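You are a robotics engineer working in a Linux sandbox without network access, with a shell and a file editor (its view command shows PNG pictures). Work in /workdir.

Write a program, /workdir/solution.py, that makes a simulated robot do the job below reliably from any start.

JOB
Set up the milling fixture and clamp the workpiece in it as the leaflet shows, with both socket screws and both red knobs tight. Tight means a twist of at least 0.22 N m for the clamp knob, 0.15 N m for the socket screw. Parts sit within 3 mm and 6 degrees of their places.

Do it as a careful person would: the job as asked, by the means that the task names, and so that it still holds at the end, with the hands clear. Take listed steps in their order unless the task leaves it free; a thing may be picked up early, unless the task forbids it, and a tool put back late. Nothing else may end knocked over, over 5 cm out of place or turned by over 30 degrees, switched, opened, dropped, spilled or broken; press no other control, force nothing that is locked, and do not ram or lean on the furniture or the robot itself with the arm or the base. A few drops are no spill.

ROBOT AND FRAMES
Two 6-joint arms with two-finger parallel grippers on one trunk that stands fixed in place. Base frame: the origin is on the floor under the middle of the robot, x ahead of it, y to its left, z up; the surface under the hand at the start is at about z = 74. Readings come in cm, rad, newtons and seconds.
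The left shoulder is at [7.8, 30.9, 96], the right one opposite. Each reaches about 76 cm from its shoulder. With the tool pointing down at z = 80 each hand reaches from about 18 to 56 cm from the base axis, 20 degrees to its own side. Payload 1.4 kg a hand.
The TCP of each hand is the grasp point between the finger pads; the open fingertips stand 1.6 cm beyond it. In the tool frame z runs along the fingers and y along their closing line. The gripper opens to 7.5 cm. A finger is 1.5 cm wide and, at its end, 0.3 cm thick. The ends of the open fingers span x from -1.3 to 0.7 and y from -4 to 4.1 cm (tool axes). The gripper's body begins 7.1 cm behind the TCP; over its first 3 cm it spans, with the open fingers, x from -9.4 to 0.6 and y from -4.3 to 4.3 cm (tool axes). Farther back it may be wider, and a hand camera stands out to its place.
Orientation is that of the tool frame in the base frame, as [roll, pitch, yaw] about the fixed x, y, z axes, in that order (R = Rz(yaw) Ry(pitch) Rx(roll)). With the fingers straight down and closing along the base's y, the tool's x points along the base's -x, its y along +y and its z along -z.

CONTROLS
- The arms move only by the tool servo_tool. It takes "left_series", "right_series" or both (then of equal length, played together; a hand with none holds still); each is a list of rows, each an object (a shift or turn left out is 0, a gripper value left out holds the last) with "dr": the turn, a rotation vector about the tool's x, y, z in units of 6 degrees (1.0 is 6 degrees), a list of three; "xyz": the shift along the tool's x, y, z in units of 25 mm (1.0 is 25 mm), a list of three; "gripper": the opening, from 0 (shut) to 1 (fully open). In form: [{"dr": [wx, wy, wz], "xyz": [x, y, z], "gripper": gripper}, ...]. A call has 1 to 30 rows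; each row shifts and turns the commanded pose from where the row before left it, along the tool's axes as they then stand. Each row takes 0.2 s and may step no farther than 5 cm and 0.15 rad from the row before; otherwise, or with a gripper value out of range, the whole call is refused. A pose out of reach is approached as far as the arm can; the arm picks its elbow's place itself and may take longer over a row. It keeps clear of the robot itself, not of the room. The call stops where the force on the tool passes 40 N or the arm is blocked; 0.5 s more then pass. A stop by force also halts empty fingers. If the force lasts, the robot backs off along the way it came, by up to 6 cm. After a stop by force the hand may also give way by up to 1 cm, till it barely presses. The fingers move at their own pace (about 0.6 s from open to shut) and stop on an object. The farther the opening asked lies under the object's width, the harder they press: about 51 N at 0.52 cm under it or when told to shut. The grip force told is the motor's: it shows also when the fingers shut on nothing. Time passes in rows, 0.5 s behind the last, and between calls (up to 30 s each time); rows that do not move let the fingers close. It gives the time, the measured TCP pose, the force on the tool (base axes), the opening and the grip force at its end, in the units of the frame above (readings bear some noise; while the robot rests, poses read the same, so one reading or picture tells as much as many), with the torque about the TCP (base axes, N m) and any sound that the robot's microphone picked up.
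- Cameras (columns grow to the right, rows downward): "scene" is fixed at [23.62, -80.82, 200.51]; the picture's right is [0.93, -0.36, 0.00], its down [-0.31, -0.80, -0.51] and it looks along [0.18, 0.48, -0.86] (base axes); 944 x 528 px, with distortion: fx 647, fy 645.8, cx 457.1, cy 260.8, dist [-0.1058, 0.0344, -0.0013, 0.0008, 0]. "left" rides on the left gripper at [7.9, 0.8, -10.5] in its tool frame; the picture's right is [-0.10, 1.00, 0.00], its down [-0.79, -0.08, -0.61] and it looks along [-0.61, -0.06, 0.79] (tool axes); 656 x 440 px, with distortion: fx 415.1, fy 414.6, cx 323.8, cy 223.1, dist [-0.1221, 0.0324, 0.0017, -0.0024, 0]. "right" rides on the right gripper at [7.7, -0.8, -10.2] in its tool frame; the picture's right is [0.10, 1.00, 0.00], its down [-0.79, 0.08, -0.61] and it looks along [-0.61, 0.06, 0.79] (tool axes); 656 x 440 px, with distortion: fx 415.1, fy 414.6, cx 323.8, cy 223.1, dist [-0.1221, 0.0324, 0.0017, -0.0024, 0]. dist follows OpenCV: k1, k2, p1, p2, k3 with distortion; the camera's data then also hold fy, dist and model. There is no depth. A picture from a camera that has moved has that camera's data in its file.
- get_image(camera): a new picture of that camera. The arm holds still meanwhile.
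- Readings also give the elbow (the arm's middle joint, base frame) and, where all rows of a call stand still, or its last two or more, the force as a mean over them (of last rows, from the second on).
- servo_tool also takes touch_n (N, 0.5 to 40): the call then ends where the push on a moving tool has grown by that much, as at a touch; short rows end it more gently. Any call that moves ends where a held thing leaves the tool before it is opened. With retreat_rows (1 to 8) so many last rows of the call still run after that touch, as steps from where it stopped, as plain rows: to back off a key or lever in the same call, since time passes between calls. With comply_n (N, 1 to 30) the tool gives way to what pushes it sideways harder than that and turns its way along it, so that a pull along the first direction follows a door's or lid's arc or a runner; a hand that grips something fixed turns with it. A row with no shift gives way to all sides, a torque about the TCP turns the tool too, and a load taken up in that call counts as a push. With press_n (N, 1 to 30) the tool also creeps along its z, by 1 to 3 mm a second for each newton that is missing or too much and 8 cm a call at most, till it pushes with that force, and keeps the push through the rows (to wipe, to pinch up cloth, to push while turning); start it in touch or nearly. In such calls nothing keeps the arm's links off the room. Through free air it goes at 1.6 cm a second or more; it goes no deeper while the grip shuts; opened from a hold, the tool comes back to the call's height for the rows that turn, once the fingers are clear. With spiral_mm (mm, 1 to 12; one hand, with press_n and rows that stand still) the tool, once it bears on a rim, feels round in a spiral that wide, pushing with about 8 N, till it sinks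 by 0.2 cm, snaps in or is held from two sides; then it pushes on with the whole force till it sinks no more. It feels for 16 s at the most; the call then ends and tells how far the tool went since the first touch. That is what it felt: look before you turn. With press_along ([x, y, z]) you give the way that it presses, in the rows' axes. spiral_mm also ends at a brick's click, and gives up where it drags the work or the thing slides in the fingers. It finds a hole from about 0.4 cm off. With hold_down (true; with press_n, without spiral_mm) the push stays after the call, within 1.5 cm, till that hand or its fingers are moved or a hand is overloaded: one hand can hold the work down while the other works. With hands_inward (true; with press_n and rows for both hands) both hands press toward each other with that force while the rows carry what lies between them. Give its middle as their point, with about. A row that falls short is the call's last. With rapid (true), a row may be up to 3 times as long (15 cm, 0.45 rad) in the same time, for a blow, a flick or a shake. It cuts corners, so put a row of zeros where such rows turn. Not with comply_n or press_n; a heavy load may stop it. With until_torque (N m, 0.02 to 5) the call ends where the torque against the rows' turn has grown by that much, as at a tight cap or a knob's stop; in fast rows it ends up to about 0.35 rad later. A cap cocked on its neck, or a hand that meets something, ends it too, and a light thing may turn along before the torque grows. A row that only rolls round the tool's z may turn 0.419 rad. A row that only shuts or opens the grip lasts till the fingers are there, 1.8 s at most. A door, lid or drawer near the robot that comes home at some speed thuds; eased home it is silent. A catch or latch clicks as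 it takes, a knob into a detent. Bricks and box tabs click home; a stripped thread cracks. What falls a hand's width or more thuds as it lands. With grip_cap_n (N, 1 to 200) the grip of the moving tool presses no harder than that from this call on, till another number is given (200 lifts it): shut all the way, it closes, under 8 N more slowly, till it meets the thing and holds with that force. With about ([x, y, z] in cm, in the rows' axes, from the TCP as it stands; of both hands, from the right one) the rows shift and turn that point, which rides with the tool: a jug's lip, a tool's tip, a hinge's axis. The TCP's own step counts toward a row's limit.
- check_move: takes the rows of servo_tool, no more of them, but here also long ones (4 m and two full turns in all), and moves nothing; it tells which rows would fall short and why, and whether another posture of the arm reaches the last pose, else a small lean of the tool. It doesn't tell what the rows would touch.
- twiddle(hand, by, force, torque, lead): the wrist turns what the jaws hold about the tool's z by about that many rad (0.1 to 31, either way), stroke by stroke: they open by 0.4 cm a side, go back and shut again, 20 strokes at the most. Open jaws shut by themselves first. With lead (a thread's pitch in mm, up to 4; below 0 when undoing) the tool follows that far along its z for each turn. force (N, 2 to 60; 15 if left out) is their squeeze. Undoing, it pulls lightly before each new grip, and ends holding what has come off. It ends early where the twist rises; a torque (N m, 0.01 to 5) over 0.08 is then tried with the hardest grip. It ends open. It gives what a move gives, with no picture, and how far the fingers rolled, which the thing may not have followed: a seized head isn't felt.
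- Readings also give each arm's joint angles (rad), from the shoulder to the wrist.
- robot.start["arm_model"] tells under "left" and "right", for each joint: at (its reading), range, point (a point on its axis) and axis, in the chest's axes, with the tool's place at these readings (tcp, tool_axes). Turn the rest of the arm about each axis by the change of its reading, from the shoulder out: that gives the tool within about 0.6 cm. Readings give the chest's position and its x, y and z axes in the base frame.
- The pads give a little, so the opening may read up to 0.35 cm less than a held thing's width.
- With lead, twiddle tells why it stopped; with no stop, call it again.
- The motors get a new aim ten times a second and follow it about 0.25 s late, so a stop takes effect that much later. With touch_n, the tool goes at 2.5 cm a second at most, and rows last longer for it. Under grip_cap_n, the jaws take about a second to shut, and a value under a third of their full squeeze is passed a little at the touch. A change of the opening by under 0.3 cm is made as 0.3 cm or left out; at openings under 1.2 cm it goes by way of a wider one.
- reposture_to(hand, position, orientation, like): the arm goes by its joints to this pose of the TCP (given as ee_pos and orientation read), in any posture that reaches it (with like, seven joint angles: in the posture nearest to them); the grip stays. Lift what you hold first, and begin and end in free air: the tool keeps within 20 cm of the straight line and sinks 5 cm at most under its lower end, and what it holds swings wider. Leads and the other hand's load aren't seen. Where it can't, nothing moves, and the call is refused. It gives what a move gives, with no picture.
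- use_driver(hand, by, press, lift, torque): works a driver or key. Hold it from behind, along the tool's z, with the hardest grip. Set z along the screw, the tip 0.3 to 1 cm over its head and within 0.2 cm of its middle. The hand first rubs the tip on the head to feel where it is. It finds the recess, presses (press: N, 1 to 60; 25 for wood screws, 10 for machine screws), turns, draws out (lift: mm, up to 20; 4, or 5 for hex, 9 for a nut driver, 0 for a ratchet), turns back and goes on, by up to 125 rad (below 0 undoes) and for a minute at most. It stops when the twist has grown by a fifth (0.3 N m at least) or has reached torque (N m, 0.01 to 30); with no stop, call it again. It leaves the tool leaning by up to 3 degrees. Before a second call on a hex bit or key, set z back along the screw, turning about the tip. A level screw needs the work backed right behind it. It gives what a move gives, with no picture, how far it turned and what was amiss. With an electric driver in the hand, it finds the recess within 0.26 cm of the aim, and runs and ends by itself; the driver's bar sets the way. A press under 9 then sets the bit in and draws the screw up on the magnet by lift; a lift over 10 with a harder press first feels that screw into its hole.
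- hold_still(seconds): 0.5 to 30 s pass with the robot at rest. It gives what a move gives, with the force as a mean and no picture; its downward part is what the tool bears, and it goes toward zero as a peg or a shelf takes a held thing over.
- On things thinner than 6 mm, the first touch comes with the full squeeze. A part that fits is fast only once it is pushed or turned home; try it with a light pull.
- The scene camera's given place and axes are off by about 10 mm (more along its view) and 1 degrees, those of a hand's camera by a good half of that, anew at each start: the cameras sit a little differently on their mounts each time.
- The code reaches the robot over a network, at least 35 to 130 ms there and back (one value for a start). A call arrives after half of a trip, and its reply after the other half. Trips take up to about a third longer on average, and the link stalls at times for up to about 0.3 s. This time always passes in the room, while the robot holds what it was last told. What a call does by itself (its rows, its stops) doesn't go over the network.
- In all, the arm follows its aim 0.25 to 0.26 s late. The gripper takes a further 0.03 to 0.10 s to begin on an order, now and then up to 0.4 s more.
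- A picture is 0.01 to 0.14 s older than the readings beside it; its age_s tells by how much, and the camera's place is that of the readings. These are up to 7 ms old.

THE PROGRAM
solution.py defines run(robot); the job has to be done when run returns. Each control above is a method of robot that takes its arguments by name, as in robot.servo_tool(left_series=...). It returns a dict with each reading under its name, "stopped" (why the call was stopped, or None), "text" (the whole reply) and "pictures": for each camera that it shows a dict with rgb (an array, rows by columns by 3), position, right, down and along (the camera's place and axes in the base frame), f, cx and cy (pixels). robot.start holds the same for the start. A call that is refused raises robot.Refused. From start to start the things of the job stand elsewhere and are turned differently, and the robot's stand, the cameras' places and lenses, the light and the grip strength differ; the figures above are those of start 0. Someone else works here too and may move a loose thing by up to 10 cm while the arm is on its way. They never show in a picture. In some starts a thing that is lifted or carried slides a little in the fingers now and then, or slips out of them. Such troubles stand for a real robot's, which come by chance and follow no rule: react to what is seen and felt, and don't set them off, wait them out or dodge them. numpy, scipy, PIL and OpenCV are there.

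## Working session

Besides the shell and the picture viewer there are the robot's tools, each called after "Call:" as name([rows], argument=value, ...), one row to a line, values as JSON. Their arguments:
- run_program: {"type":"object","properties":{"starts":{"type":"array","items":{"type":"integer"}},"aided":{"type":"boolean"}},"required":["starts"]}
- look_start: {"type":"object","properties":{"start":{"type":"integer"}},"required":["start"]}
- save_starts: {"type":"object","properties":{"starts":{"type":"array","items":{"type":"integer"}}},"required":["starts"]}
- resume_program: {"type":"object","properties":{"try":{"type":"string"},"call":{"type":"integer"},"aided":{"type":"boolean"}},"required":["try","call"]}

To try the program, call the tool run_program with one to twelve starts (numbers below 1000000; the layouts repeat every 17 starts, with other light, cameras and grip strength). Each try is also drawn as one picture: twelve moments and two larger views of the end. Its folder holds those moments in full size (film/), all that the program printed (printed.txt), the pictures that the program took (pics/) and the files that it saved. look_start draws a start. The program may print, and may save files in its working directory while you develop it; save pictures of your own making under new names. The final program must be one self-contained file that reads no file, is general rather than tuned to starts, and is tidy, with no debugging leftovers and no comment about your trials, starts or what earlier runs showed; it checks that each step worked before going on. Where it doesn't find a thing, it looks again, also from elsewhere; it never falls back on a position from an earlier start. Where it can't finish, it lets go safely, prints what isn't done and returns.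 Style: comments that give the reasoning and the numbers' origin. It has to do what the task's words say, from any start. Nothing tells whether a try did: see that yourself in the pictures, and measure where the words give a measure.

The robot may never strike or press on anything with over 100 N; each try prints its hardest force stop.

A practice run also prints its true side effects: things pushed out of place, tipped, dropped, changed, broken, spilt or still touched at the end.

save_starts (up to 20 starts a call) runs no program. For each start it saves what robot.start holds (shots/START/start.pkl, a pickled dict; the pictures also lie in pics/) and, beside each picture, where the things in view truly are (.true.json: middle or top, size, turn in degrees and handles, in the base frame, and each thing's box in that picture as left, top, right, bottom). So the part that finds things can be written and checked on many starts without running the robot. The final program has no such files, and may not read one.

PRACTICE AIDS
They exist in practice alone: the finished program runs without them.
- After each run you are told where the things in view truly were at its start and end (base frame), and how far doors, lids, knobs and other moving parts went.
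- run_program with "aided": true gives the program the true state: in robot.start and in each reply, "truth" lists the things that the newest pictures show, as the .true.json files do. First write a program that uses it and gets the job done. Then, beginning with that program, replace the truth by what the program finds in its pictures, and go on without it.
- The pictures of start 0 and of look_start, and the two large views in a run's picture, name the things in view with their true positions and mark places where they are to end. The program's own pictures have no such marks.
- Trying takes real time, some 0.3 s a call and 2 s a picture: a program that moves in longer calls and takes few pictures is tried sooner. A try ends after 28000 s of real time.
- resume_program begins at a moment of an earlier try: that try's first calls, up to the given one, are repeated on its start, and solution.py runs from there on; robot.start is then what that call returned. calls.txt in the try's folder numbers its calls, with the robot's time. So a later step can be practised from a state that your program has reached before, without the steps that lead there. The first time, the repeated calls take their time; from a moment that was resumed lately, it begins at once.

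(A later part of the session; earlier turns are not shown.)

```bash
cd /workdir; wc -l dev/src/*; cat dev/src/20_arm*
```

```text
   111 dev/src/00_head.py
    99 dev/src/10_chain.py
   253 dev/src/20_arm.py
   176 dev/src/30_view.py
   239 dev/src/40_shapes.py
   146 dev/src/50_calib.py
   219 dev/src/55_fit.py
   136 dev/src/60_find.py
    76 dev/src/70_plan.py
   133 dev/src/72_grips.py
   215 dev/src/75_cell.py
   299 dev/src/78_moves.py
   356 dev/src/80_hands.py
   125 dev/src/85_turn.py
   175 dev/src/90_job.py
  2758 total
# --------------------------------------------------------------------------- moving an arm
# All poses are in the plate's frame: origin on its top, midway between the two studs.

TABLE = -2.                 # the plate's top lies 2 cm over the table
FULL_OPENING = 7.5
# Friction keeps a joint behind its command (rad), the more the farther the arm hangs out.
DRAG = np.array([6.5, 9, 4, 20, 18, 15]) * 1e-3
DRAG_PER_LEVER = np.array([0, 47, 50, 40, 0, 0]) * 1e-3
SAG_PER_LEVER = np.array([0, 13, 0, 0, 0, 0]) * 1e-3
STIFFNESS = np.array([90, 90, 13])      # N m / rad, of the three pitch joints
# A link stays behind the motor that pushes it: by its gear's play and by a share of the command's lead.
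PLAY = np.array([2.3, 0, 0, 0, .7, 0]) * 1e-3
GIVE = np.array([.13, .055, .017, .042, .11, .09])
EASE = np.array([0, .35, .35, .35, .3, .3])                 # how far across its dead band a resting joint is eased
MOST_TRIM = np.array([20, 20, 20, 35, 30, 30]) * 1e-3
LEAST_STEP = np.array([2.5, 5, 5, 1.5, 1.5, 5]) * 1e-3      # smaller steps aren't worth a try


class Arm:
    """One arm: what it was told, what it reads, and where its hand truly is.

    Joint angles are true ones, unless they are called readings or aims.
    """

    def __init__(self, robot, side):
        start = robot.start
        self.robot, self.side = robot, side
        self.chain = Chain(start["arm_model"][side], np.round(start["chest position"], 1))
        self.out = np.sign(self.chain.base[1])          # +1 on the left, -1 on the right
        # The calibration refines these four; the task gives the table's height as 74 cm.
        self.stand = pose([0, 0, TABLE - 74])
        self.zero, self.flex = np.zeros(6), np.zeros(6)
        self.shift = np.zeros(3)                        # what a close picture showed the calibration to miss here
        self.note(start)
        self.given_eye = self.eye = inv(self.chain.tool(self.reading)) @ camera_pose(start["pictures"][side])
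        self.aim = self.goal = self.reading
        self.way = np.zeros(6)                          # the direction each joint last went
        self.trim = np.zeros((2, 6))                    # what the friction model misses here, down and up
        self.unchecked = np.inf                         # rows since the robot's command was last known exactly
        self.held = self.grasp = self.width = None      # the part in the hand, its pose there, its width
        self.failures = []                              # tool poses at which something went wrong
        self.table = None                               # the table's colour in this hand's pictures

    def note(self, reply):
        get = lambda name: reply[f"{self.side}_{name}"]
        R = Rotation.from_euler("xyz", get("orientation")).as_matrix()
        self.reading = self.chain.angles(pose(get("ee_pos"), R))
        self.opening, self.squeeze = get("opening"), get("grasp_force")
        self.force, self.torque = np.array(get("ft_force")), np.array(get("wrist_torque"))
        self.posture = get("joint angles")

    def links(self):
        lead = self.aim - self.reading
        return self.reading - GIVE * lead - PLAY * np.tanh(lead / .0015)

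    def true(self, links):
        return links + self.zero + self.flex * self.chain.levers(links)

    @property
    def q(self):
        return self.true(self.links())

    @property
    def goal(self):
        """Where the last motion was meant to end; kept as readings, to outlast a calibration."""
        return self.true(self.goal_links)

    @goal.setter
    def goal(self, q):
        self.goal_links = q - self.zero - self.flex * self.chain.levers(q - self.zero)

    def tool(self, q=None):
        return shifted(self.stand @ self.chain.tool(self.q if q is None else q), self.shift)

    def angles(self, T):
        return self.chain.angles(inv(self.stand) @ shifted(T, -self.shift))

    def part(self):
        return self.tool() @ self.grasp

    def slack(self, q):
        return self.chain.slack(q - self.zero - self.flex * self.chain.levers(q))

    def command(self, q, way):
        """The aim that brings the joints to q when they arrive in the directions `way`."""
        lever = self.chain.levers(q - self.zero)
        drag = (DRAG + DRAG_PER_LEVER * abs(lever)) * (1 + GIVE) + PLAY
        aim = q - self.zero - (self.flex + SAG_PER_LEVER) * lever + way * drag + np.where(way > 0, *self.trim[::-1])
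        if self.held:
            middle = apply(self.chain.tool(q) @ self.grasp, [self.held.shape.middle])
            out = lambda X: norm((X - self.chain.base)[..., :2])
            aim[..., 1:4] -= (out(middle) - out(self.chain.joints(q)[..., :3, :])) * self.held.shape.grams * 1e-4 / STIFFNESS
        return aim

    def send(self, aims, pace=4.5, opening=None, **options):
        """Run the aims as servo rows of `pace` cm at most; tells whether a stop ended them."""
        path = [self.aim]
        for aim in np.clip(aims, self.chain.low + .005, self.chain.high - .005):
            for count in itertools.count(1):
                steps = np.linspace(path[-1], aim, count + 1)
                T = self.chain.tool(steps)
                step = gap(T[1:], T[:-1])
                if norm(step[:, :3]).max() < pace and norm(step[:, 3:]).max() < .14:
                    break
            path += list(steps[1:])
        T = self.chain.tool(np.array(path))
        rows = [{"xyz": (d[:3, 3] / 2.5).tolist(), "dr": (rotvec(d[:3, :3]) / rad(6)).tolist()}
                for d in inv(T[:-1]) @ T[1:]]
        if opening is not None:
            rows[0]["gripper"] = float(np.clip(opening / FULL_OPENING, 0, 1))
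        self.unchecked += len(rows)
        for first in range(0, len(rows), 30):
            reply = self.robot.servo_tool(**{self.side + "_series": rows[first:first + 30]}, **options)
            self.note(reply)
            self.aim = path[min(first + 30, len(rows))]
            if reply["stopped"] or "out of reach" in reply["text"] or abs(self.aim - self.reading).max() > .3:
                # The robot has put its command about where the tool is.
                self.aim, self.unchecked = self.reading, np.inf
                self.goal, self.way = self.q, np.zeros(6)
                self.check_hold("left the tool" in reply["text"])
                return True
            self.check_hold()
        return False

    def check_hold(self, gone=False):
        """Shut fingers that have lost their part close farther."""
        if self.held and (gone or self.opening < self.width - .6):
            raise Dropped(f"the {self.held.shape.name} slipped out of the fingers")

    def resync(self):
        """In free air, make the robot's command equal to the one tracked here; row by row they drift apart."""
        if self.unchecked > 150:
            T = self.chain.tool(self.aim)
            try:
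                self.note(self.robot.reposture_to(
                    hand=self.side, position=T[:3, 3].tolist(), like=self.posture,
                    orientation=Rotation.from_matrix(T[:3, :3]).as_euler("xyz").tolist()))
                self.unchecked = 0
            except self.robot.Refused:
                pass

    def follow(self, path, **options):
        """Go through joint angles, each aim ahead of its joint by that joint's friction."""
        aims = []
        for q in path:
            way = np.where(abs(q - self.goal) > 1e-3, np.sign(q - self.goal), self.way)
            if (way != self.way).any():
                aims.append(self.command(self.goal, way))
            aims.append(self.command(q, way))
            self.goal, self.way = q, way
        return self.send(aims, **options)

    def line(self, T, step=1.):
        """Joint angles along the straight way from the present goal to the pose T."""
        start = self.tool(self.goal)
        whole = gap(T, start)
        count = int(max(norm(whole[:3]) / step, norm(whole[3:]) / .1)) + 1
        return self.angles(np.array([nudged(start, whole * k / count) for k in range(1, count + 1)]))

    def step(self, change, rows=1, learn=True):
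        """Move some joints a little from where they are. The others are eased, or they would creep on."""
        moving = abs(change) > LEAST_STEP
        self.way = np.where(moving, np.sign(change), self.way)
        ramp = np.linspace(self.q, self.q + change, rows + 1)[np.r_[rows == 1:rows + 1, rows, rows]]
        eased = np.where(EASE, (1 - EASE) * self.command(self.q, self.way) + EASE * self.command(self.q, -self.way), self.aim)
        before = self.reading
        stopped = self.send(np.where(moving, self.command(ramp, self.way), eased))
        if learn and not stopped:
            stuck = (self.reading - before) * self.way < .2 * abs(change)
            short = np.clip((self.aim - self.command(self.q, self.way)) * self.way, np.where(stuck, .004, -.012), .012) * self.way * moving
            self.trim[(self.way > 0).astype(int), np.arange(6)] += short * np.where(short * self.way > 0, .9, .5)
            self.trim = self.trim.clip(-MOST_TRIM, MOST_TRIM)
        self.goal = self.q
        return stopped

    def slide(self, T, **options):
        """Go slowly and straight to a pose nearby."""
        change = self.angles(T) - self.q
        return self.step(change, int(norm(gap(T, self.tool())[:3]) / .45) + 1, **options)

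    def speeds(self, point, q=None):
        """How a point that rides with the hand moves, and how the hand turns, with each joint."""
        return self.chain.jacobian(self.q if q is None else q, apply(inv(self.stand), [point])[0])

    def poise(self, T, point, height, within=.05, yaw=.03):
        """Hover so that the shoulder alone would bring a point of the hand down to where T has it.

        One joint's arc is exact, however much it sticks and slips. The wrist, which takes the
        finest steps, aims that arc; the large joints help only where it would tilt the hand
        by over 1.5 degrees. The aim is to be `within` cm, the heading within `yaw` rad.
        """
        J = self.speeds(point, self.angles(T))
        for lean in rad([0, 2, 4, 6]):      # leaning forward makes up for some missing reach
            target = self.angles(about(point, rot(-lean * J[3:, 1])) @ T)
            if self.slack(target) > .015:
                break
        else:
            raise NoWay("the arm doesn't reach that far")
        T = self.tool(target)
        own = apply(inv(T), [point])
        rise = np.eye(6)[1] / J[2, 1]
        weights = np.array([1, 1, 1, .4, .4, within / yaw])
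        wrist = [1, 3, 4, 5]
        for attempt in range(16):
            landed, over = self.q, apply(self.tool(), own)[0, 2] - point[2]
            for _ in range(3):
                landed = landed - rise * (apply(self.tool(landed), own)[0, 2] - point[2])
            miss = np.r_[apply(self.tool(landed), own)[0] - point, gap(self.tool(landed), T)[3:]]
            change = np.zeros(6)
            change[wrist] = np.linalg.lstsq(weights[:, None] * J[:, wrist], -weights * miss, rcond=None)[0]
            ease = 1 + max(attempt - 4, 0) * .15
            DEV['poise'] = (attempt, miss[:2].round(2), (miss[3:] * 57).round(1), round(over, 2))
            if norm((miss + J @ change)[3:]) > .026 * ease or over > height + 1:
                change = (target + rise * (height + .2) - self.q) * .9
            elif norm(miss[:2]) > within * ease or abs(miss[5]) > yaw * ease:
                change[1] = 0
                change *= .85
                if over + J[2] @ change < height / 2:
                    change = rise * (height - over - J[2] @ change)
            else:
                return
            if self.step(change):
                raise Trouble("the hand met something on its way")
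        if norm(miss[:2]) > within + .4:
            raise Trouble("the hand doesn't settle over its aim")

    def lower(self, point, z):
        """Bring a point that rides with the hand down to the height z, by the shoulder alone."""
        self.step(np.eye(6)[1] * (z - point[2]) / self.speeds(point)[2, 1], int(abs(z - point[2]) / .3) + 1, False)

    def wiggle(self, size):
        """Swing the two soft wrist joints once round a circle of `size` rad, and come back."""
        aim, angle = self.aim, np.arange(1, 11) * np.pi / 4
        aims = np.tile(aim - self.way * DRAG * [0, 0, 0, 1, 1, 0], (10, 1))
        aims[:, 3:5] += size * np.c_[np.cos(angle), 1.3 * np.sin(angle)]
        return self.send(np.vstack([aims, aim, aim]))

    def grip(self, opening, force=200):
        """Move the fingers to an opening (cm), pressing with `force` N at most."""
        reply = self.robot.servo_tool(
            **{self.side + "_series": [{"gripper": float(np.clip(opening / FULL_OPENING, 0, 1))}]},
            grip_cap_n=force)
        self.note(reply)
        return self.opening

    def look(self):
        """A picture, once the soft joints have come to rest: it is older than its readings."""
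        self.note(self.robot.hold_still(seconds=.9))
        shot = self.robot.get_image(camera=self.side)["pictures"][self.side]
        self.reading = self.chain.angles(camera_pose(shot) @ inv(self.given_eye))
        return View(self, shot)
```

```bash
cd /workdir; cat dev/src/80_hands*
```

```text
# --------------------------------------------------------------------------- taking and placing parts

def nearest_twin(shape, T, like):
    """Of the poses that look like T, the one that is turned least from `like`."""
    if shape.folds and not (shape is KNOB and T[2, 3] > 4):     # on its stud a knob may be turned anyhow
        copies = twins(shape, T)
        return copies[(copies[:, :3, :3] * like[:3, :3]).sum((1, 2)).argmax()]
    axis = np.cross(like[:3, 2], T[:3, 2])
    return pose(T[:3, 3], rot(unit(axis) * np.arctan2(norm(axis), like[:3, 2] @ T[:3, 2])) @ like[:3, :3])


def levelled(thing):
    """The thing's pose, turned about its middle into the nearest way in which it can rest."""
    R = thing.T[:3, :3]
    if thing.shape.folds:
        up = max((rest[2] for rest in thing.shape.rests), key=lambda up: up @ R[2])
    else:
        height = min((rest[2, 2] for rest in thing.shape.rests), key=lambda z: abs(z - R[2, 2]))
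        up = np.r_[unit(R[2, :2]) * np.sqrt(max(1 - height ** 2, 0)), height]
    axis = np.cross(R @ up, EZ)
    return about(thing.middle, rot(unit(axis) * np.arcsin(min(norm(axis), 1)))) @ thing.T


def at_height(view, thing, z):
    """A fitted thing's pose, levelled and moved along the line of sight till its underside is at z."""
    sight = thing.middle - view.camera[:3, 3]
    return shifted(levelled(thing), sight * (z + thing.shape.middle[2] - thing.middle[2]) / sight[2])


def block_hole(block, seat):
    """The block's hole that belongs to a screw's seat, as the block lies."""
    holes = apply(block.T, level(np.array(BLOCK.holes)[:, :2]))
    return holes[norm(holes - seat.T[:3, 3]).argmin(), :2]


def believable(shape):
    """The least quality of a true fit; bare steel shows poorly."""
    return .33 if shape.colour == "steel" else .45


class Hands(Cell):
    """Takes loose parts and puts them down or into their seats."""

    def __init__(self, robot):
        super().__init__(robot)
        self.marks = list(self.studs)       # the things whose places are exact

    def others(self, thing):
        return [other for other in self.things if other is not thing]

    def register(self, view, near, guide=None):
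        """Mend a view on the fixed things or, if it is given, on a loose guide alone."""
        marks = [guide] if guide else self.marks
        return register(view, marks, [other for other in self.others(self.plate) if other not in marks], near, not guide)

    def sight(self, view, thing):
        """The quality and the best fit of a loose thing in a close view."""
        if self.plate.distance(thing.middle[None])[0] < 5:
            self.register(view, thing.middle)
        others = self.others(thing)
        fits = recognise(view, thing, 2, support(thing.middle, others), others)
        LOG('sight', thing.shape.name, view.arm.side, DEV['plan'], f'lean {np.degrees(np.arccos(-view.tool[2,2])):.0f}', 'q', np.array([f[0] for f in fits[:3]]), 'off', fits[0][1].middle - thing.middle, view=view, things=[fits[0][1]])
        return fits[0]

    def reach_down(self, arm, T):
        """From over a grip's pose, bring the open fingers down round the part."""
        tips = apply(T, [[0, 0, 1.3]])[0]
        now = lambda: apply(arm.tool(), [[0, 0, 1.3]])[0]
        over = shifted(T, EZ * (now()[2] - tips[2] - .4))
        for _ in range(3):
            if norm(gap(over, arm.tool())[:2]) > .25:
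                arm.slide(over)
        arm.slide(shifted(T, .8 * EZ))
        arm.poise(T, tips, .6, .11, .05)
        for _ in range(3):
            if now()[2] > tips[2] + .12:
                arm.lower(now(), tips[2] - .05)

    def find_again(self, move):
        """Look at a move's thing from over its grip; gives the grip's pose, or None if the plan no longer holds."""
        arm, thing, shape = move.arm, move.thing, move.thing.shape
        over = shifted(move.start @ move.grip, hover(shape, thing.T) * EZ)
        self.approach(arm, over)
        quality, seen = self.sight(arm.look(), thing)
        if quality < believable(shape):     # from so near, much of it may be out of the picture
            quality, seen = self.sight(self.close_look(thing.middle, min(shape.radius, 5)), thing)
            if quality < believable(shape):
                self.ghosts.append(thing)
                self.look_for(thing)
                return None
            self.approach(arm, over)
        planned, thing.T = thing.T, levelled(seen)
        start = nearest_twin(shape, thing.T, planned) @ inv(planned) @ move.start
        off, T = gap(start, move.start), start @ move.grip
        if norm(off[:3]) < 1 and norm(off[3:]) < .2 and arm.slack(arm.angles(T)) > .015:
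            return T
        arm.failures.append(move.start @ move.grip)     # so that it isn't always seen from this side
        return None

    def take(self, move):
        """Pick a move's thing up; tells whether the hand has it."""
        arm = move.arm
        arm.grip(move.width + move.gape)
        if (T := self.find_again(move)) is None:
            return False
        self.reach_down(arm, T)
        miss = gap(inv(T) @ arm.tool(), np.eye(4))
        arm.grip(0)
        LOG('  grip miss', miss[:3], 'opening', arm.opening)
        if not move.width - .5 < arm.opening < move.width + .45:
            arm.failures.append(T)
            arm.grip(max(arm.opening, move.width) + .5)
            arm.grip(move.width + move.gape)
            self.rise(arm, hover(move.thing.shape, move.start))
            return False
        arm.held, arm.width = move.thing, move.width
        arm.grasp = inv(nudged(np.eye(4), miss * [1, 0, 1, 0, 1, 0])) @ inv(move.grip)
        self.rise(arm, 3.5)
        return True

    def shove(self, move):
        """Slide a move's thing over the table, and see where it has got to."""
        arm, thing = move.arm, move.thing
        arm.grip(move.width)
        if (T := self.find_again(move)) is None:
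            return
        self.slid_from.append(thing.T)
        self.reach_down(arm, shifted(T, .3 * EZ))
        low = shifted(T, -move.press * EZ)
        if move.press:
            arm.lower(arm.tool()[:3, 3], low[2, 3])
        LOG('  pressed', gap(arm.tool(), T)[:3], arm.force)
        arm.goal = arm.angles(low)
        arm.follow(arm.line(shifted(low, move.stroke + unit(move.stroke) * move.press / 2), .5))
        LOG('  slid', move.stroke, gap(arm.tool(), T)[:3], arm.force, 'want', move.end[:2, 3], np.degrees(gap(move.end, move.start)[5]))
        thing.T = move.end
        self.rise(arm, 4)
        quality, seen = self.sight(arm.look(), thing)
        if quality > believable(thing.shape) and thing.shape.radius < 3:
            thing.T = levelled(seen)
        else:
            self.look_for(thing)

    def rise(self, arm, height):
        arm.goal = arm.q
        path = arm.line(shifted(arm.tool(), height * EZ), .6)
        if arm.slack(path).min() < .02:
            path = arm.chain.raised(arm.goal, np.linspace(0, height, 5)[1:])
        arm.follow(path)
        arm.resync()

    def inspect(self, arm, seat=None, guide=None, least=0.):
        """Look at the part in the hand and, over a seat, at the plate. Tips under `least` rad are passed over."""
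        view, thing = arm.look(), arm.held
        thing.T = view.tool @ arm.grasp
        share, grasp = fit_in_hand(view, thing.shape, arm.grasp, in_front(view, thing, self.things))
        change = gap(grasp, arm.grasp) * [1, 1, 1, 57, 57, 57]
        if share > .4 and norm(gap(grasp, arm.grasp)[3:]) >= least:
            arm.grasp = grasp
        thing.T = view.tool @ arm.grasp
        fit = self.register(view, seat.at(seat.entry)[:3, 3], guide) if seat else (0, 0)
        thing.T = view.tool @ arm.grasp
        LOG(f'  hand {share:.2f}', change[[0, 2, 4]], f'reg {fit[0]} {fit[1]:.2f}', arm.shift, 'at', thing.T[:3, 3] - seat.at(seat.entry)[:3, 3] if seat else '', view=view, things=[thing] + ([guide] if guide else self.marks if seat else []))
        return view

    def let_go(self, arm, height):
        """Open as wide as there is room for, so that the rising fingers don't brush the part."""
        thing, arm.held = arm.held, None
        arm.step(np.zeros(6))
        tool, things = shifted(arm.tool(), .3 * EZ)[None], self.obstacles(arm, [thing])
        gapes = [gape for gape in (2.2, 1.4) if cramp(arm, tool, hand_balls(min(arm.width + gape, FULL_OPENING)), things)[0] < 2]
        arm.grip(arm.width + .3)        # a part that is let go at once, under strain, jumps
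        arm.grip(arm.width + max(gapes, default=LEAVE_GAPE))
        self.rise(arm, height)

    def lay_down(self, move):
        arm, thing = move.arm, move.thing
        self.approach(arm, shifted(move.end @ inv(arm.grasp), 1.3 * EZ))
        self.inspect(arm)
        end = nearest_twin(thing.shape, move.end, thing.T)
        arm.poise(end @ inv(arm.grasp), end[:3, 3], .8, .3, .1)
        arm.lower(arm.part()[:3, 3], end[2, 3] - .4)
        thing.T = arm.part()
        LOG('  laid', gap(thing.T, end))
        thing.T = shifted(levelled(thing), EZ * (end[2, 3] - thing.T[2, 3]))
        self.let_go(arm, hover(thing.shape, thing.T))

    def line_up(self, arm, seat, place, guide):
        """Poise the held part over a place; it is looked at again if it had far to go."""
        # The arc slants. A screw takes it half and half, or it would drag the loose block along.
        # The camera may look along a screw and misjudge its height, so it hovers higher.
        depth, height = (.25, 1.5) if seat.shape is SCREW else (.1, .8)
        for _ in range(3):
            self.inspect(arm, seat, guide)
            before = arm.part()
            entry = nearest_twin(seat.shape, pose(level(place, seat.entry - depth), seat.T[:3, :3]), before)
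            arm.poise(entry @ inv(arm.grasp), entry[:3, 3], height, yaw=.012 if seat.shape.folds in (1, 2) else .05)
            LOG('  poise', *DEV['poise'])
            moved = gap(arm.part(), before)
            if norm(moved[:2]) < .8 and norm(moved[3:]) < .07:
                return

    def sink(self, arm, seat):
        """Lower the poised part into its guide; tells whether it is down."""
        height = lambda: arm.part()[2, 3]
        inside = lambda: height() < max(seat.entry - .35, seat.release + .2)
        arm.lower(arm.part()[:3, 3], max(seat.entry - .7, seat.aim))
        # On a rim, the part is rubbed round till it finds its way; so it is where it jams.
        for size in (.03, .045):
            LOG('  probe', arm.part()[:3, 3] - seat.at(seat.entry)[:3, 3], arm.force)
            if inside():
                break
            arm.wiggle(size)
        if not inside():
            return False
        if height() > seat.release + .15:
            arm.slide(shifted(arm.tool(), EZ * (seat.aim - height())), learn=False)
            for size in (.04, .07):
                LOG('  down', arm.part()[:3, 3] - seat.at(seat.release)[:3, 3], arm.force)
                if height() < seat.release + .3:
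                    break
                arm.step(np.zeros(6))       # pressed hard, it would not stir
                arm.wiggle(size)
                arm.slide(shifted(arm.tool(), EZ * (seat.aim - height())), learn=False)
        # A part that slides up between the fingers feels the same as one that goes in.
        self.inspect(arm)
        return (height() < max(seat.entry - min(1, (seat.entry - seat.release) / 2), seat.release + .45)
                and (seat.shape is BLOCK or norm((arm.part() - seat.T)[:2, 3]) < .55))

    def sink_screw(self, arm, seat, place):
        """Let the poised screw down into the block's hole at `place`; tells whether it may drop from there.

        It is never pressed: it would tip in the fingers, and the loose block with it. So it goes
        down by stairs, the wrist taking back the slant of each.
        """
        tip = lambda: arm.part()[:3, 3]

        def stair(place):
            aim = level(place, max(tip()[2] - .25, seat.release))
            arm.poise(shifted(arm.tool(), aim - tip()), aim, 0, .08, .2)
            arm.lower(tip(), max(tip()[2] - .6, seat.release))
            LOG('  stair', DEV['poise'][0], tip() - level(seat.T[:2, 3]), arm.force, BOTH(seat))

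        arm.lower(tip(), seat.entry - .5)
        LOG('  probe', tip() - level(seat.T[:2, 3]), arm.force, BOTH(seat))
        heights = [np.inf, np.inf, tip()[2]]
        while heights[-1] > seat.release + .3:
            if heights[-1] > heights[-3] - .2:
                # It stands on the block's top, which tells how far it truly sticks out of the fingers.
                arm.grasp = arm.grasp @ pose(EZ * np.clip(seat.entry - tip()[2], -.5, .5))
                return False
            stair(place)
            heights.append(tip()[2])
        for _ in range(3):      # deep in the block, it can draw that to its place
            self.inspect(arm, seat, least=.12)      # with the shank hidden, its fit is 4 degrees unsure
            if norm((tip() - seat.T[:3, 3])[:2]) < .17 or tip()[2] > seat.entry - .5:
                break
            stair(seat.T[:2, 3])
        return arm.part()[2, 2] > .97 and tip()[2] < seat.entry - .7

    def square_up(self, arm, seat):
        """Nothing guides the block. But once it stands on the plate, a picture tells its place exactly."""
        for _ in range(3):
            view, block = self.inspect(arm, seat), arm.held
            block.T = shifted(block.T, (at_height(view, block, 0) - levelled(block))[:3, 3])
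            arm.grasp, goal = inv(view.tool) @ block.T, nearest_twin(BLOCK, seat.T, block.T)
            off = gap(block.T, goal)
            LOG('  square', off[:3], np.degrees(off[5]))
            if norm(off[:2]) < .11 and abs(off[5]) < rad(1.7):
                return
            self.rise(arm, 1)
            arm.poise(goal @ inv(arm.grasp), goal[:3, 3], .8, yaw=.012)
            arm.lower(arm.part()[:3, 3], seat.aim)

    def insert(self, move, guide):
        """Bring the held part down into its seat and let it go; a screw goes through the block, its `guide`."""
        arm, thing, seat = move.arm, move.thing, move.seat
        place = block_hole(guide, seat) if guide else seat.T[:2, 3]
        over = seat.entry + (2 if seat.shape is SCREW else 1.4)
        self.approach(arm, shifted(move.end, level(place, over) - move.end[:3, 3]) @ inv(arm.grasp))
        for offset in (0, 0, .25, -.25, .45):       # cm along the line of sight, which the camera judges worst
            aim = place + offset * unit((arm.tool() @ arm.eye)[:2, 3] - place)
            self.line_up(arm, seat, aim, guide)
            if self.sink_screw(arm, seat, aim) if guide else self.sink(arm, seat):
                break
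            self.rise(arm, max(over - .3 - arm.part()[2, 3], .5))
        else:
            raise Trouble(f"the {thing.shape.name} won't go in")
        if seat.shape is BLOCK:
            self.square_up(arm, seat)
        thing.T = nearest_twin(thing.shape, seat.at(seat.start), arm.part())
        self.let_go(arm, seat.entry - seat.release + 2)
        if guide: LOG('  let go', BOTH(seat))

    def put_aside(self, arm):
        """Lay the held part on the table, wherever its grip allows."""
        move = Move(arm.held, arm.part(), arm, inv(arm.grasp), arm.width, None)
        for _, move.end in landings(self, move)[:100:10]:
            try:
                return self.lay_down(move)
            except Dropped:
                raise
            except Trouble:
                if not arm.held:
                    return
        raise Trouble(f"there is nowhere to put the {move.thing.shape.name}")

    def is_seated(self, seat, thing, felt=True):
        """Whether pictures show the thing in its seat: one from where the hand is, in doubt two more.

        It is fitted at the seat's height, so one that stands too high shows as shifted. A guided
        part is either in its guide or far off; the block has only the pictures to go by.
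        """
        shape, others, T, recognised = thing.shape, self.others(thing), thing.T, False
        for elevation in (1.4, 1.3, 1.2) if shape is BLOCK else (None, 1., .7):
            view = self.close_look(thing.middle, min(shape.radius, 4), elevation) if elevation else self.working.look()
            self.register(view, thing.middle)
            quality, seen = recognise(view, Thing(shape, T), 0, (), others)[0]
            seen.T = at_height(view, seen, T[2, 3])
            off = gap(nearest_twin(shape, seen.T, T), T)
            LOG('  check', quality, off[:2], np.degrees(off[5]), view=view, things=[seen])
            if quality > believable(shape):
                thing.T = seen.T if shape in (BLOCK, STRAP) else T
                if norm(off[:2]) < (.25 if shape is BLOCK else .45) and (abs(off[5]) < rad(3.5) or shape.folds not in (1, 2)):
                    return True
                thing.T, recognised = seen.T, True
        if recognised or not felt or shape.colour not in ("steel", "black"):
            return False
        # It was `felt` to go in. If pictures show it nowhere else either, it is merely hard to see.
        found = [other for other in self.look_for(thing) if other.shape is shape]
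        if all(norm(other.middle - thing.middle) < 1.5 for other in found):
            self.things = [other for other in self.things if other not in found] + [thing]
            return True
        return False

    def locate_block(self, block):
        """See where the block lies on the plate, as work on a screw may push it; tells whether it lies there at all."""
        for elevation in (1.4, 1.2):
            view = self.close_look(block.middle, 4, elevation)
            self.register(view, block.middle)
            quality, seen = recognise(view, block, 2, [0], self.others(block))[0]
            LOG('  block', quality, seen.T[:2, 3] - TAPPED_HOLES.mean(0), seen.T[2, 2], view=view, things=[seen])
            if quality > believable(BLOCK) and seen.T[2, 2] > .9:
                block.T = at_height(view, seen, 0)
                return True
        self.look_for(block)
        return False

    def look_for(self, thing):
        """Forget a thing that isn't where it was, and search as far as it may have been moved or have rolled."""
        self.things.remove(thing)
        known = len(self.things)
        self.search(thing.middle, 12)
        return self.things[known:]
```

```bash
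cd /workdir; cat dev/src/85_turn* dev/src/90_job*
```

```text
# --------------------------------------------------------------------------- screwing down

PITCH = .125                                # M8
TURNS = {SCREW: 4, KNOB: 5.8}               # from the thread's start till the part bears
TIGHT = {SCREW: .15, KNOB: .22}             # N m, as the task asks
RUNNING = .06                               # N m that the wrist's own friction shows while it rolls
WIDEST = {SCREW: 1.3, KNOB: 3.6}
HEADINGS = rad(np.arange(180, -180, -6))    # clockwise, seen from above


def turning_grip(place, lean):
    """A tool pose on the upright axis through a place, with the lowest finger corner at its height."""
    R = attitude(0, lean)
    T = pose(place - R @ [np.clip(lean * .7, -.3, .3), 0, 1.2], R)
    return shifted(T, EZ * (place[2] - apply(T, [[.7 if lean >= 0 else -.7, 0, 1.6]])[0, 2]))


def swept(place, tool, angles):
    """A tool pose turned about the upright axis through a place."""
    return np.array([about(place, R) for R in turn(2, angles)]) @ tool


def longest_run(good):
    """The first and last heading of the longest stretch over which `good` holds; it is circular."""
    first = good.argmin()
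    runs = [list(run) for ok, run in itertools.groupby(range(first, first + len(good)), lambda k: good[k % len(good)]) if ok]
    return HEADINGS[0] + (HEADINGS[1] - HEADINGS[0]) * np.array(max(runs, key=len, default=[0]))[[0, -1]]


class Turner(Hands):
    """Turns screws and knobs in strokes. The hand may lean: it swings round their axis as a whole."""

    def sweep(self, arm, seat, tool, drop=0.):
        """The headings between which the hand can swing round a seat's part, there and `drop` cm lower."""
        balls = hand_balls(WIDEST[seat.shape] + TAKE_GAPE, WIDEST[seat.shape] - .4 * (seat.shape is KNOB))
        tools = swept(seat.T[:3, 3], tool, HEADINGS)
        good = np.min([arm.slack(arm.angles(shifted(tools, z * EZ))) for z in (1.5, -drop)], 0) > .08
        if good.any():
            good[good] = cramp(arm, shifted(tools[good], -drop * EZ), balls, self.obstacles(arm, [seat.part])) < 2.5
        return longest_run(good)

    def best_sweep(self, seat, z, drop):
        """The arm, its first pose and the angle of the longest stroke, with the fingertips at the height z."""
        options = []
        for arm, lean in itertools.product(self.arms, rad(np.arange(-24, 43, 6))):
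            tool = turning_grip(level(seat.T[:2, 3], z), lean)
            first, last = self.sweep(arm, seat, tool, drop)
            options.append(((first - last) * (1 - .4 * abs(lean - .1)) * (1 + .1 * (arm is self.working)),
                            arm, swept(seat.T[:3, 3], tool, [first])[0], first - last))
        _, arm, tool, angle = max(options, key=lambda option: option[0])
        if angle < .3:
            raise Trouble(f"there is no room to turn the {seat.shape.name}")
        return arm, tool, angle

    def stroke(self, arm, seat, angle, press=0.):
        """Swing the hand clockwise round a seat, its aim `press` cm too low; gives the twists felt (N m).

        The robot's own stop on torque is misled by the arm's friction, so the twist is read
        between short pieces. It grows by 0.75 N m a radian once the part bears. Fingers slip
        on a screw's head at about 0.3 N m; a knob is left when it has 1.5 times what is asked.
        """
        place, tool, arm.goal = seat.T[:3, 3], shifted(arm.tool(), -press * EZ), arm.q
        done, twists = 0, [0]
        while done < angle - .05 and not (seat.shape is KNOB and twists[-1] > 1.5 * TIGHT[KNOB]):
            piece = min(angle - done, 2 if seat.turns < TURNS[seat.shape] - 1 else .4 if seat.shape is KNOB else .8)
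            if arm.follow(arm.angles(swept(place, tool, -done - np.linspace(0, piece, int(piece / .115) + 2)[1:]))):
                break
            done += piece
            seat.turns += seat.caught * piece / (2 * np.pi)
            twists.append(arm.torque[2] + np.cross(arm.tool()[:3, 3] - place, arm.force)[2] / 100 - RUNNING)
        return twists

    def catch(self, arm, seat, angle):
        """Turn the part in the hand a little, pressing it; a light pull then tells whether the thread has it."""
        start = arm.tool()
        self.stroke(arm, seat, angle, 1.5)
        before = arm.tool()
        arm.slide(shifted(before, .7 * EZ), learn=False)
        caught = arm.tool()[2, 3] < min(before[2, 3] + .25, start[2, 3] + .6)
        LOG('  pull', before[2, 3] - start[2, 3], arm.tool()[2, 3] - before[2, 3], arm.force, caught)
        arm.slide(shifted(before, -.1 * EZ), learn=False)
        if not caught:
            arm.lower(arm.tool()[:3, 3], start[2, 3] - .4)
        return caught

    def screw_in(self, seat):
        """Turn a seat's screw or knob till its thread has caught, and on till it is tight."""
        shape, place = seat.shape, seat.T[:3, 3]
        # The fingertips follow the knob's rim down; at a screw they stay just over the block.
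        z, drop = (seat.start + 1, seat.start - place[2]) if shape is KNOB else (BLOCK.height + .2, 0)
        arm, first, angle = self.best_sweep(seat, z, drop)
        LOG('sweep', shape.name, arm.side, f'{np.degrees(angle):.0f} lean {np.degrees(np.arccos(-first[2,2])):.0f}')
        arm.grip(WIDEST[shape] + TAKE_GAPE)
        self.approach(arm, shifted(first, 2 * EZ))
        self.register(arm.look(), place + z * EZ)
        twists, misses = [0, 0], 0
        while True:
            tool = shifted(first, -min(seat.turns * PITCH, drop) * EZ)
            self.reach_down(arm, tool)
            held = -.7 < arm.grip(0) - WIDEST[shape] < .2
            swung = lambda: wrap(-gap(arm.tool(), tool)[5] - 2.5) + 2.5
            if held and not seat.caught:
                seat.caught = self.catch(arm, seat, min(angle, .8))
            if held and seat.caught:
                twists += (own := self.stroke(arm, seat, angle - swung()))
                LOG(f'  stroke {seat.turns:.1f} o {arm.opening:.2f}', np.array(own[1:]))
            misses += not (held and seat.caught and arm.opening > .5)
            twist = sorted(twists)[-1 if shape is KNOB else -2]     # slipping fingers give a rougher reading
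            finished = twist > (1.5 if shape is KNOB else 1.3) * TIGHT[shape]
            arm.step(np.zeros(6))
            if not seat.caught:
                arm.grip(WIDEST[shape] + .3)
            arm.grip(WIDEST[shape] + TAKE_GAPE)
            if finished or misses > 7 or seat.turns > 2 * TURNS[shape]:
                break
            self.rise(arm, .9)
            arm.follow(arm.angles(swept(place, shifted(tool, .9 * EZ), np.linspace(-swung(), 0, int(abs(swung()) / .125) + 2))))
            if not held:
                self.register(arm.look(), place + z * EZ)
        self.rise(arm, 3)
        if not seat.caught or twist < TIGHT[shape]:
            raise Trouble(f"the {shape.name} " + ("isn't tight" if seat.caught else "doesn't catch its thread"))
        seat.part.T = seat.T


# --------------------------------------------------------------------------- the job

class Job(Turner):
    def __init__(self, robot):
        super().__init__(robot)
        self.seats = [seat for step in leaflet_steps() for seat in step]
        DEV['cell'] = self
        self.done = []                      # the seats whose parts are in and, if threaded, tight

    def loose(self, shape):
        return [thing for thing in self.things if thing.shape is shape and all(seat.part is not thing for seat in self.seats)]

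    def astray(self, shape):
        """The loose things of a kind that are on the plate."""
        return [thing for thing in self.loose(shape) if self.plate.distance(thing.middle[None])[0] < thing.middle[2] + .1]

    def look_around(self):
        views = self.get_bearings()
        KEEP('views', (self, views))
        self.things.append(find_leaflet(views))
        self.things += survey(views, self.things, TABLE_MIDDLE, TABLE_HALF)
        self.surveyed = True

    def next_move(self, seat, attempt):
        """A move toward filling a seat, or None. What can hardly be gripped where it lies is slid elsewhere first."""
        # What lies on the plate is in the way there, so it goes first.
        for shape in PARTS:
            if shape is not seat.shape and (move := fetch(self, sources(self, self.astray(shape), np.inf))):
                return move
        for loose in (self.astray(seat.shape)[:1], self.loose(seat.shape)):
            for worst in (7 + attempt, np.inf) if loose else ():
                if (starts := sources(self, loose, worst)) and (move := plan(self, seat, starts) or fetch(self, starts)):
                    return move
                for thing in loose:
                    steady = thing.shape in FLAT or abs(thing.T[2, 2]) < .9        # what stands would topple
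                    if np.isinf(worst) and thing.shape in PEGS and thing.T[2, 2] > .9 and (move := snatch(self, thing)):
                        return move
                    if (steady or np.isinf(worst)) and (move := slide_plan(self, thing)):
                        return move
        return None

    def look_again(self, shape, everywhere):
        """Nothing of a kind is found or within reach: perhaps the pictures have misled."""
        for thing in self.loose(shape):
            self.look_for(thing)
        if everywhere or not self.loose(shape):
            self.search(TABLE_MIDDLE, 70)
        if not self.loose(shape):
            self.ghosts = []

    def carry_out(self, move):
        """Make a move; tells whether that has filled its seat."""
        arm, thing = move.arm, move.thing
        try:
            try:
                if isinstance(move, Slide):
                    self.shove(move)
                elif self.take(move):
                    if not move.seat:
                        self.lay_down(move)
                    else:
                        self.insert(move, self.seats[0].part if thing.shape is SCREW else None)
                        return self.is_seated(move.seat, thing)
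            except Dropped:
                raise
            except Trouble as trouble:
                LOG('TROUBLE', trouble)
                arm.failures.append((move.end if arm.held else move.start) @ move.grip)
                self.rise(arm, 2)
                if arm.held:
                    self.put_aside(arm)
        except Dropped as trouble:
            LOG('TROUBLE', trouble)
            thing.T, arm.held = arm.part(), None
            self.rise(arm, 3)
            if move.seat and norm((thing.T - move.seat.T)[:2, 3]) < 1:      # it may have fallen into its place
                thing.T = nearest_twin(thing.shape, move.seat.at(move.seat.start), thing.T)
                if self.is_seated(move.seat, thing, felt=False):
                    return True
            self.look_for(thing)
        return False

    def fill(self, seat):
        looks = 0
        for attempt in range(24):
            if not (move := self.next_move(seat, attempt)):
                if (looks := looks + 1) > 4:
                    raise Trouble(f"the {seat.shape.name} is " + ("out of reach" if self.loose(seat.shape) else "not found"))
                self.look_again(seat.shape, looks > 2)
                continue
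            if self.carry_out(move):
                seat.part = move.thing
                if seat.shape in (PIN, BUTTON, POST, WORKPIECE):
                    self.marks.append(move.thing)
            if seat.shape is SCREW and move.seat and not self.block_is_usable():
                raise Upset("the setting block doesn't stay in its place")
            if seat.part:
                return
        raise Trouble(f"the {seat.shape.name} couldn't be fitted")

    def block_is_usable(self):
        """Whether each screw that is in goes through the block, and the others could draw it to its place."""
        return self.locate_block(self.seats[0].part) and all(
            norm(block_hole(self.seats[0].part, seat) - seat.T[:2, 3]) < (.7 if seat.part else 2) for seat in self.seats[1:3])

    def mount_block(self):
        """The block and both screws, which keep it from swinging while one of them is tightened."""
        for _ in range(4):
            try:
                for seat in self.seats[:3]:
                    if not seat.part:
                        checkpoint(self, seat.shape.name)
                        self.fill(seat)
                return
            except Upset as trouble:
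                LOG('TROUBLE', trouble)
                for seat in self.seats[:3]:
                    seat.part = None
        raise Trouble("the setting block doesn't stay in its place")

    def tighten(self, seat):
        """Screw a seat's part tight. One whose thread doesn't catch is set in anew."""
        for last in (False, False, True):
            try:
                return self.screw_in(seat)
            except Trouble as trouble:
                LOG('TROUBLE', trouble)
                if last:
                    raise
                self.rise(self.working, 3)
            if not seat.caught:
                part, seat.part = seat.part, None
                self.look_for(part)
                self.fill(seat)

    def work(self):
        """The leaflet's steps, in their order."""
        self.mount_block()
        for seat in self.seats:
            if seat in self.done:
                continue
            if not seat.part:
                checkpoint(self, seat.shape.name)
                self.fill(seat)
            if seat.shape in TIGHT:
                checkpoint(self, 'turn')
                self.tighten(seat)
            self.done.append(seat)

    def stand_clear(self):
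        """Put down what a hand still holds, and take the hand away from the work."""
        if arm := self.working:
            with contextlib.suppress(Trouble):
                if arm.held:
                    self.put_aside(arm)
            with contextlib.suppress(Trouble):
                self.park(arm)

    def report(self):
        missing = [("tighten" if seat.part else "fit") + " the " + seat.shape.name for seat in self.seats
                   if seat not in self.done and (not seat.part or seat.shape in TIGHT)]
        print("Not done: " + ", ".join(missing) if missing else "The fixture is set up and the workpiece is clamped.")


def run(robot):
    job = Job(robot)
    try:
        job.look_around()
        job.work()
    except (Trouble, robot.Refused) as trouble:
        print("Giving up:", trouble)
    finally:
        checkpoint(job, 'end')
        job.stand_clear()
        job.report()
```

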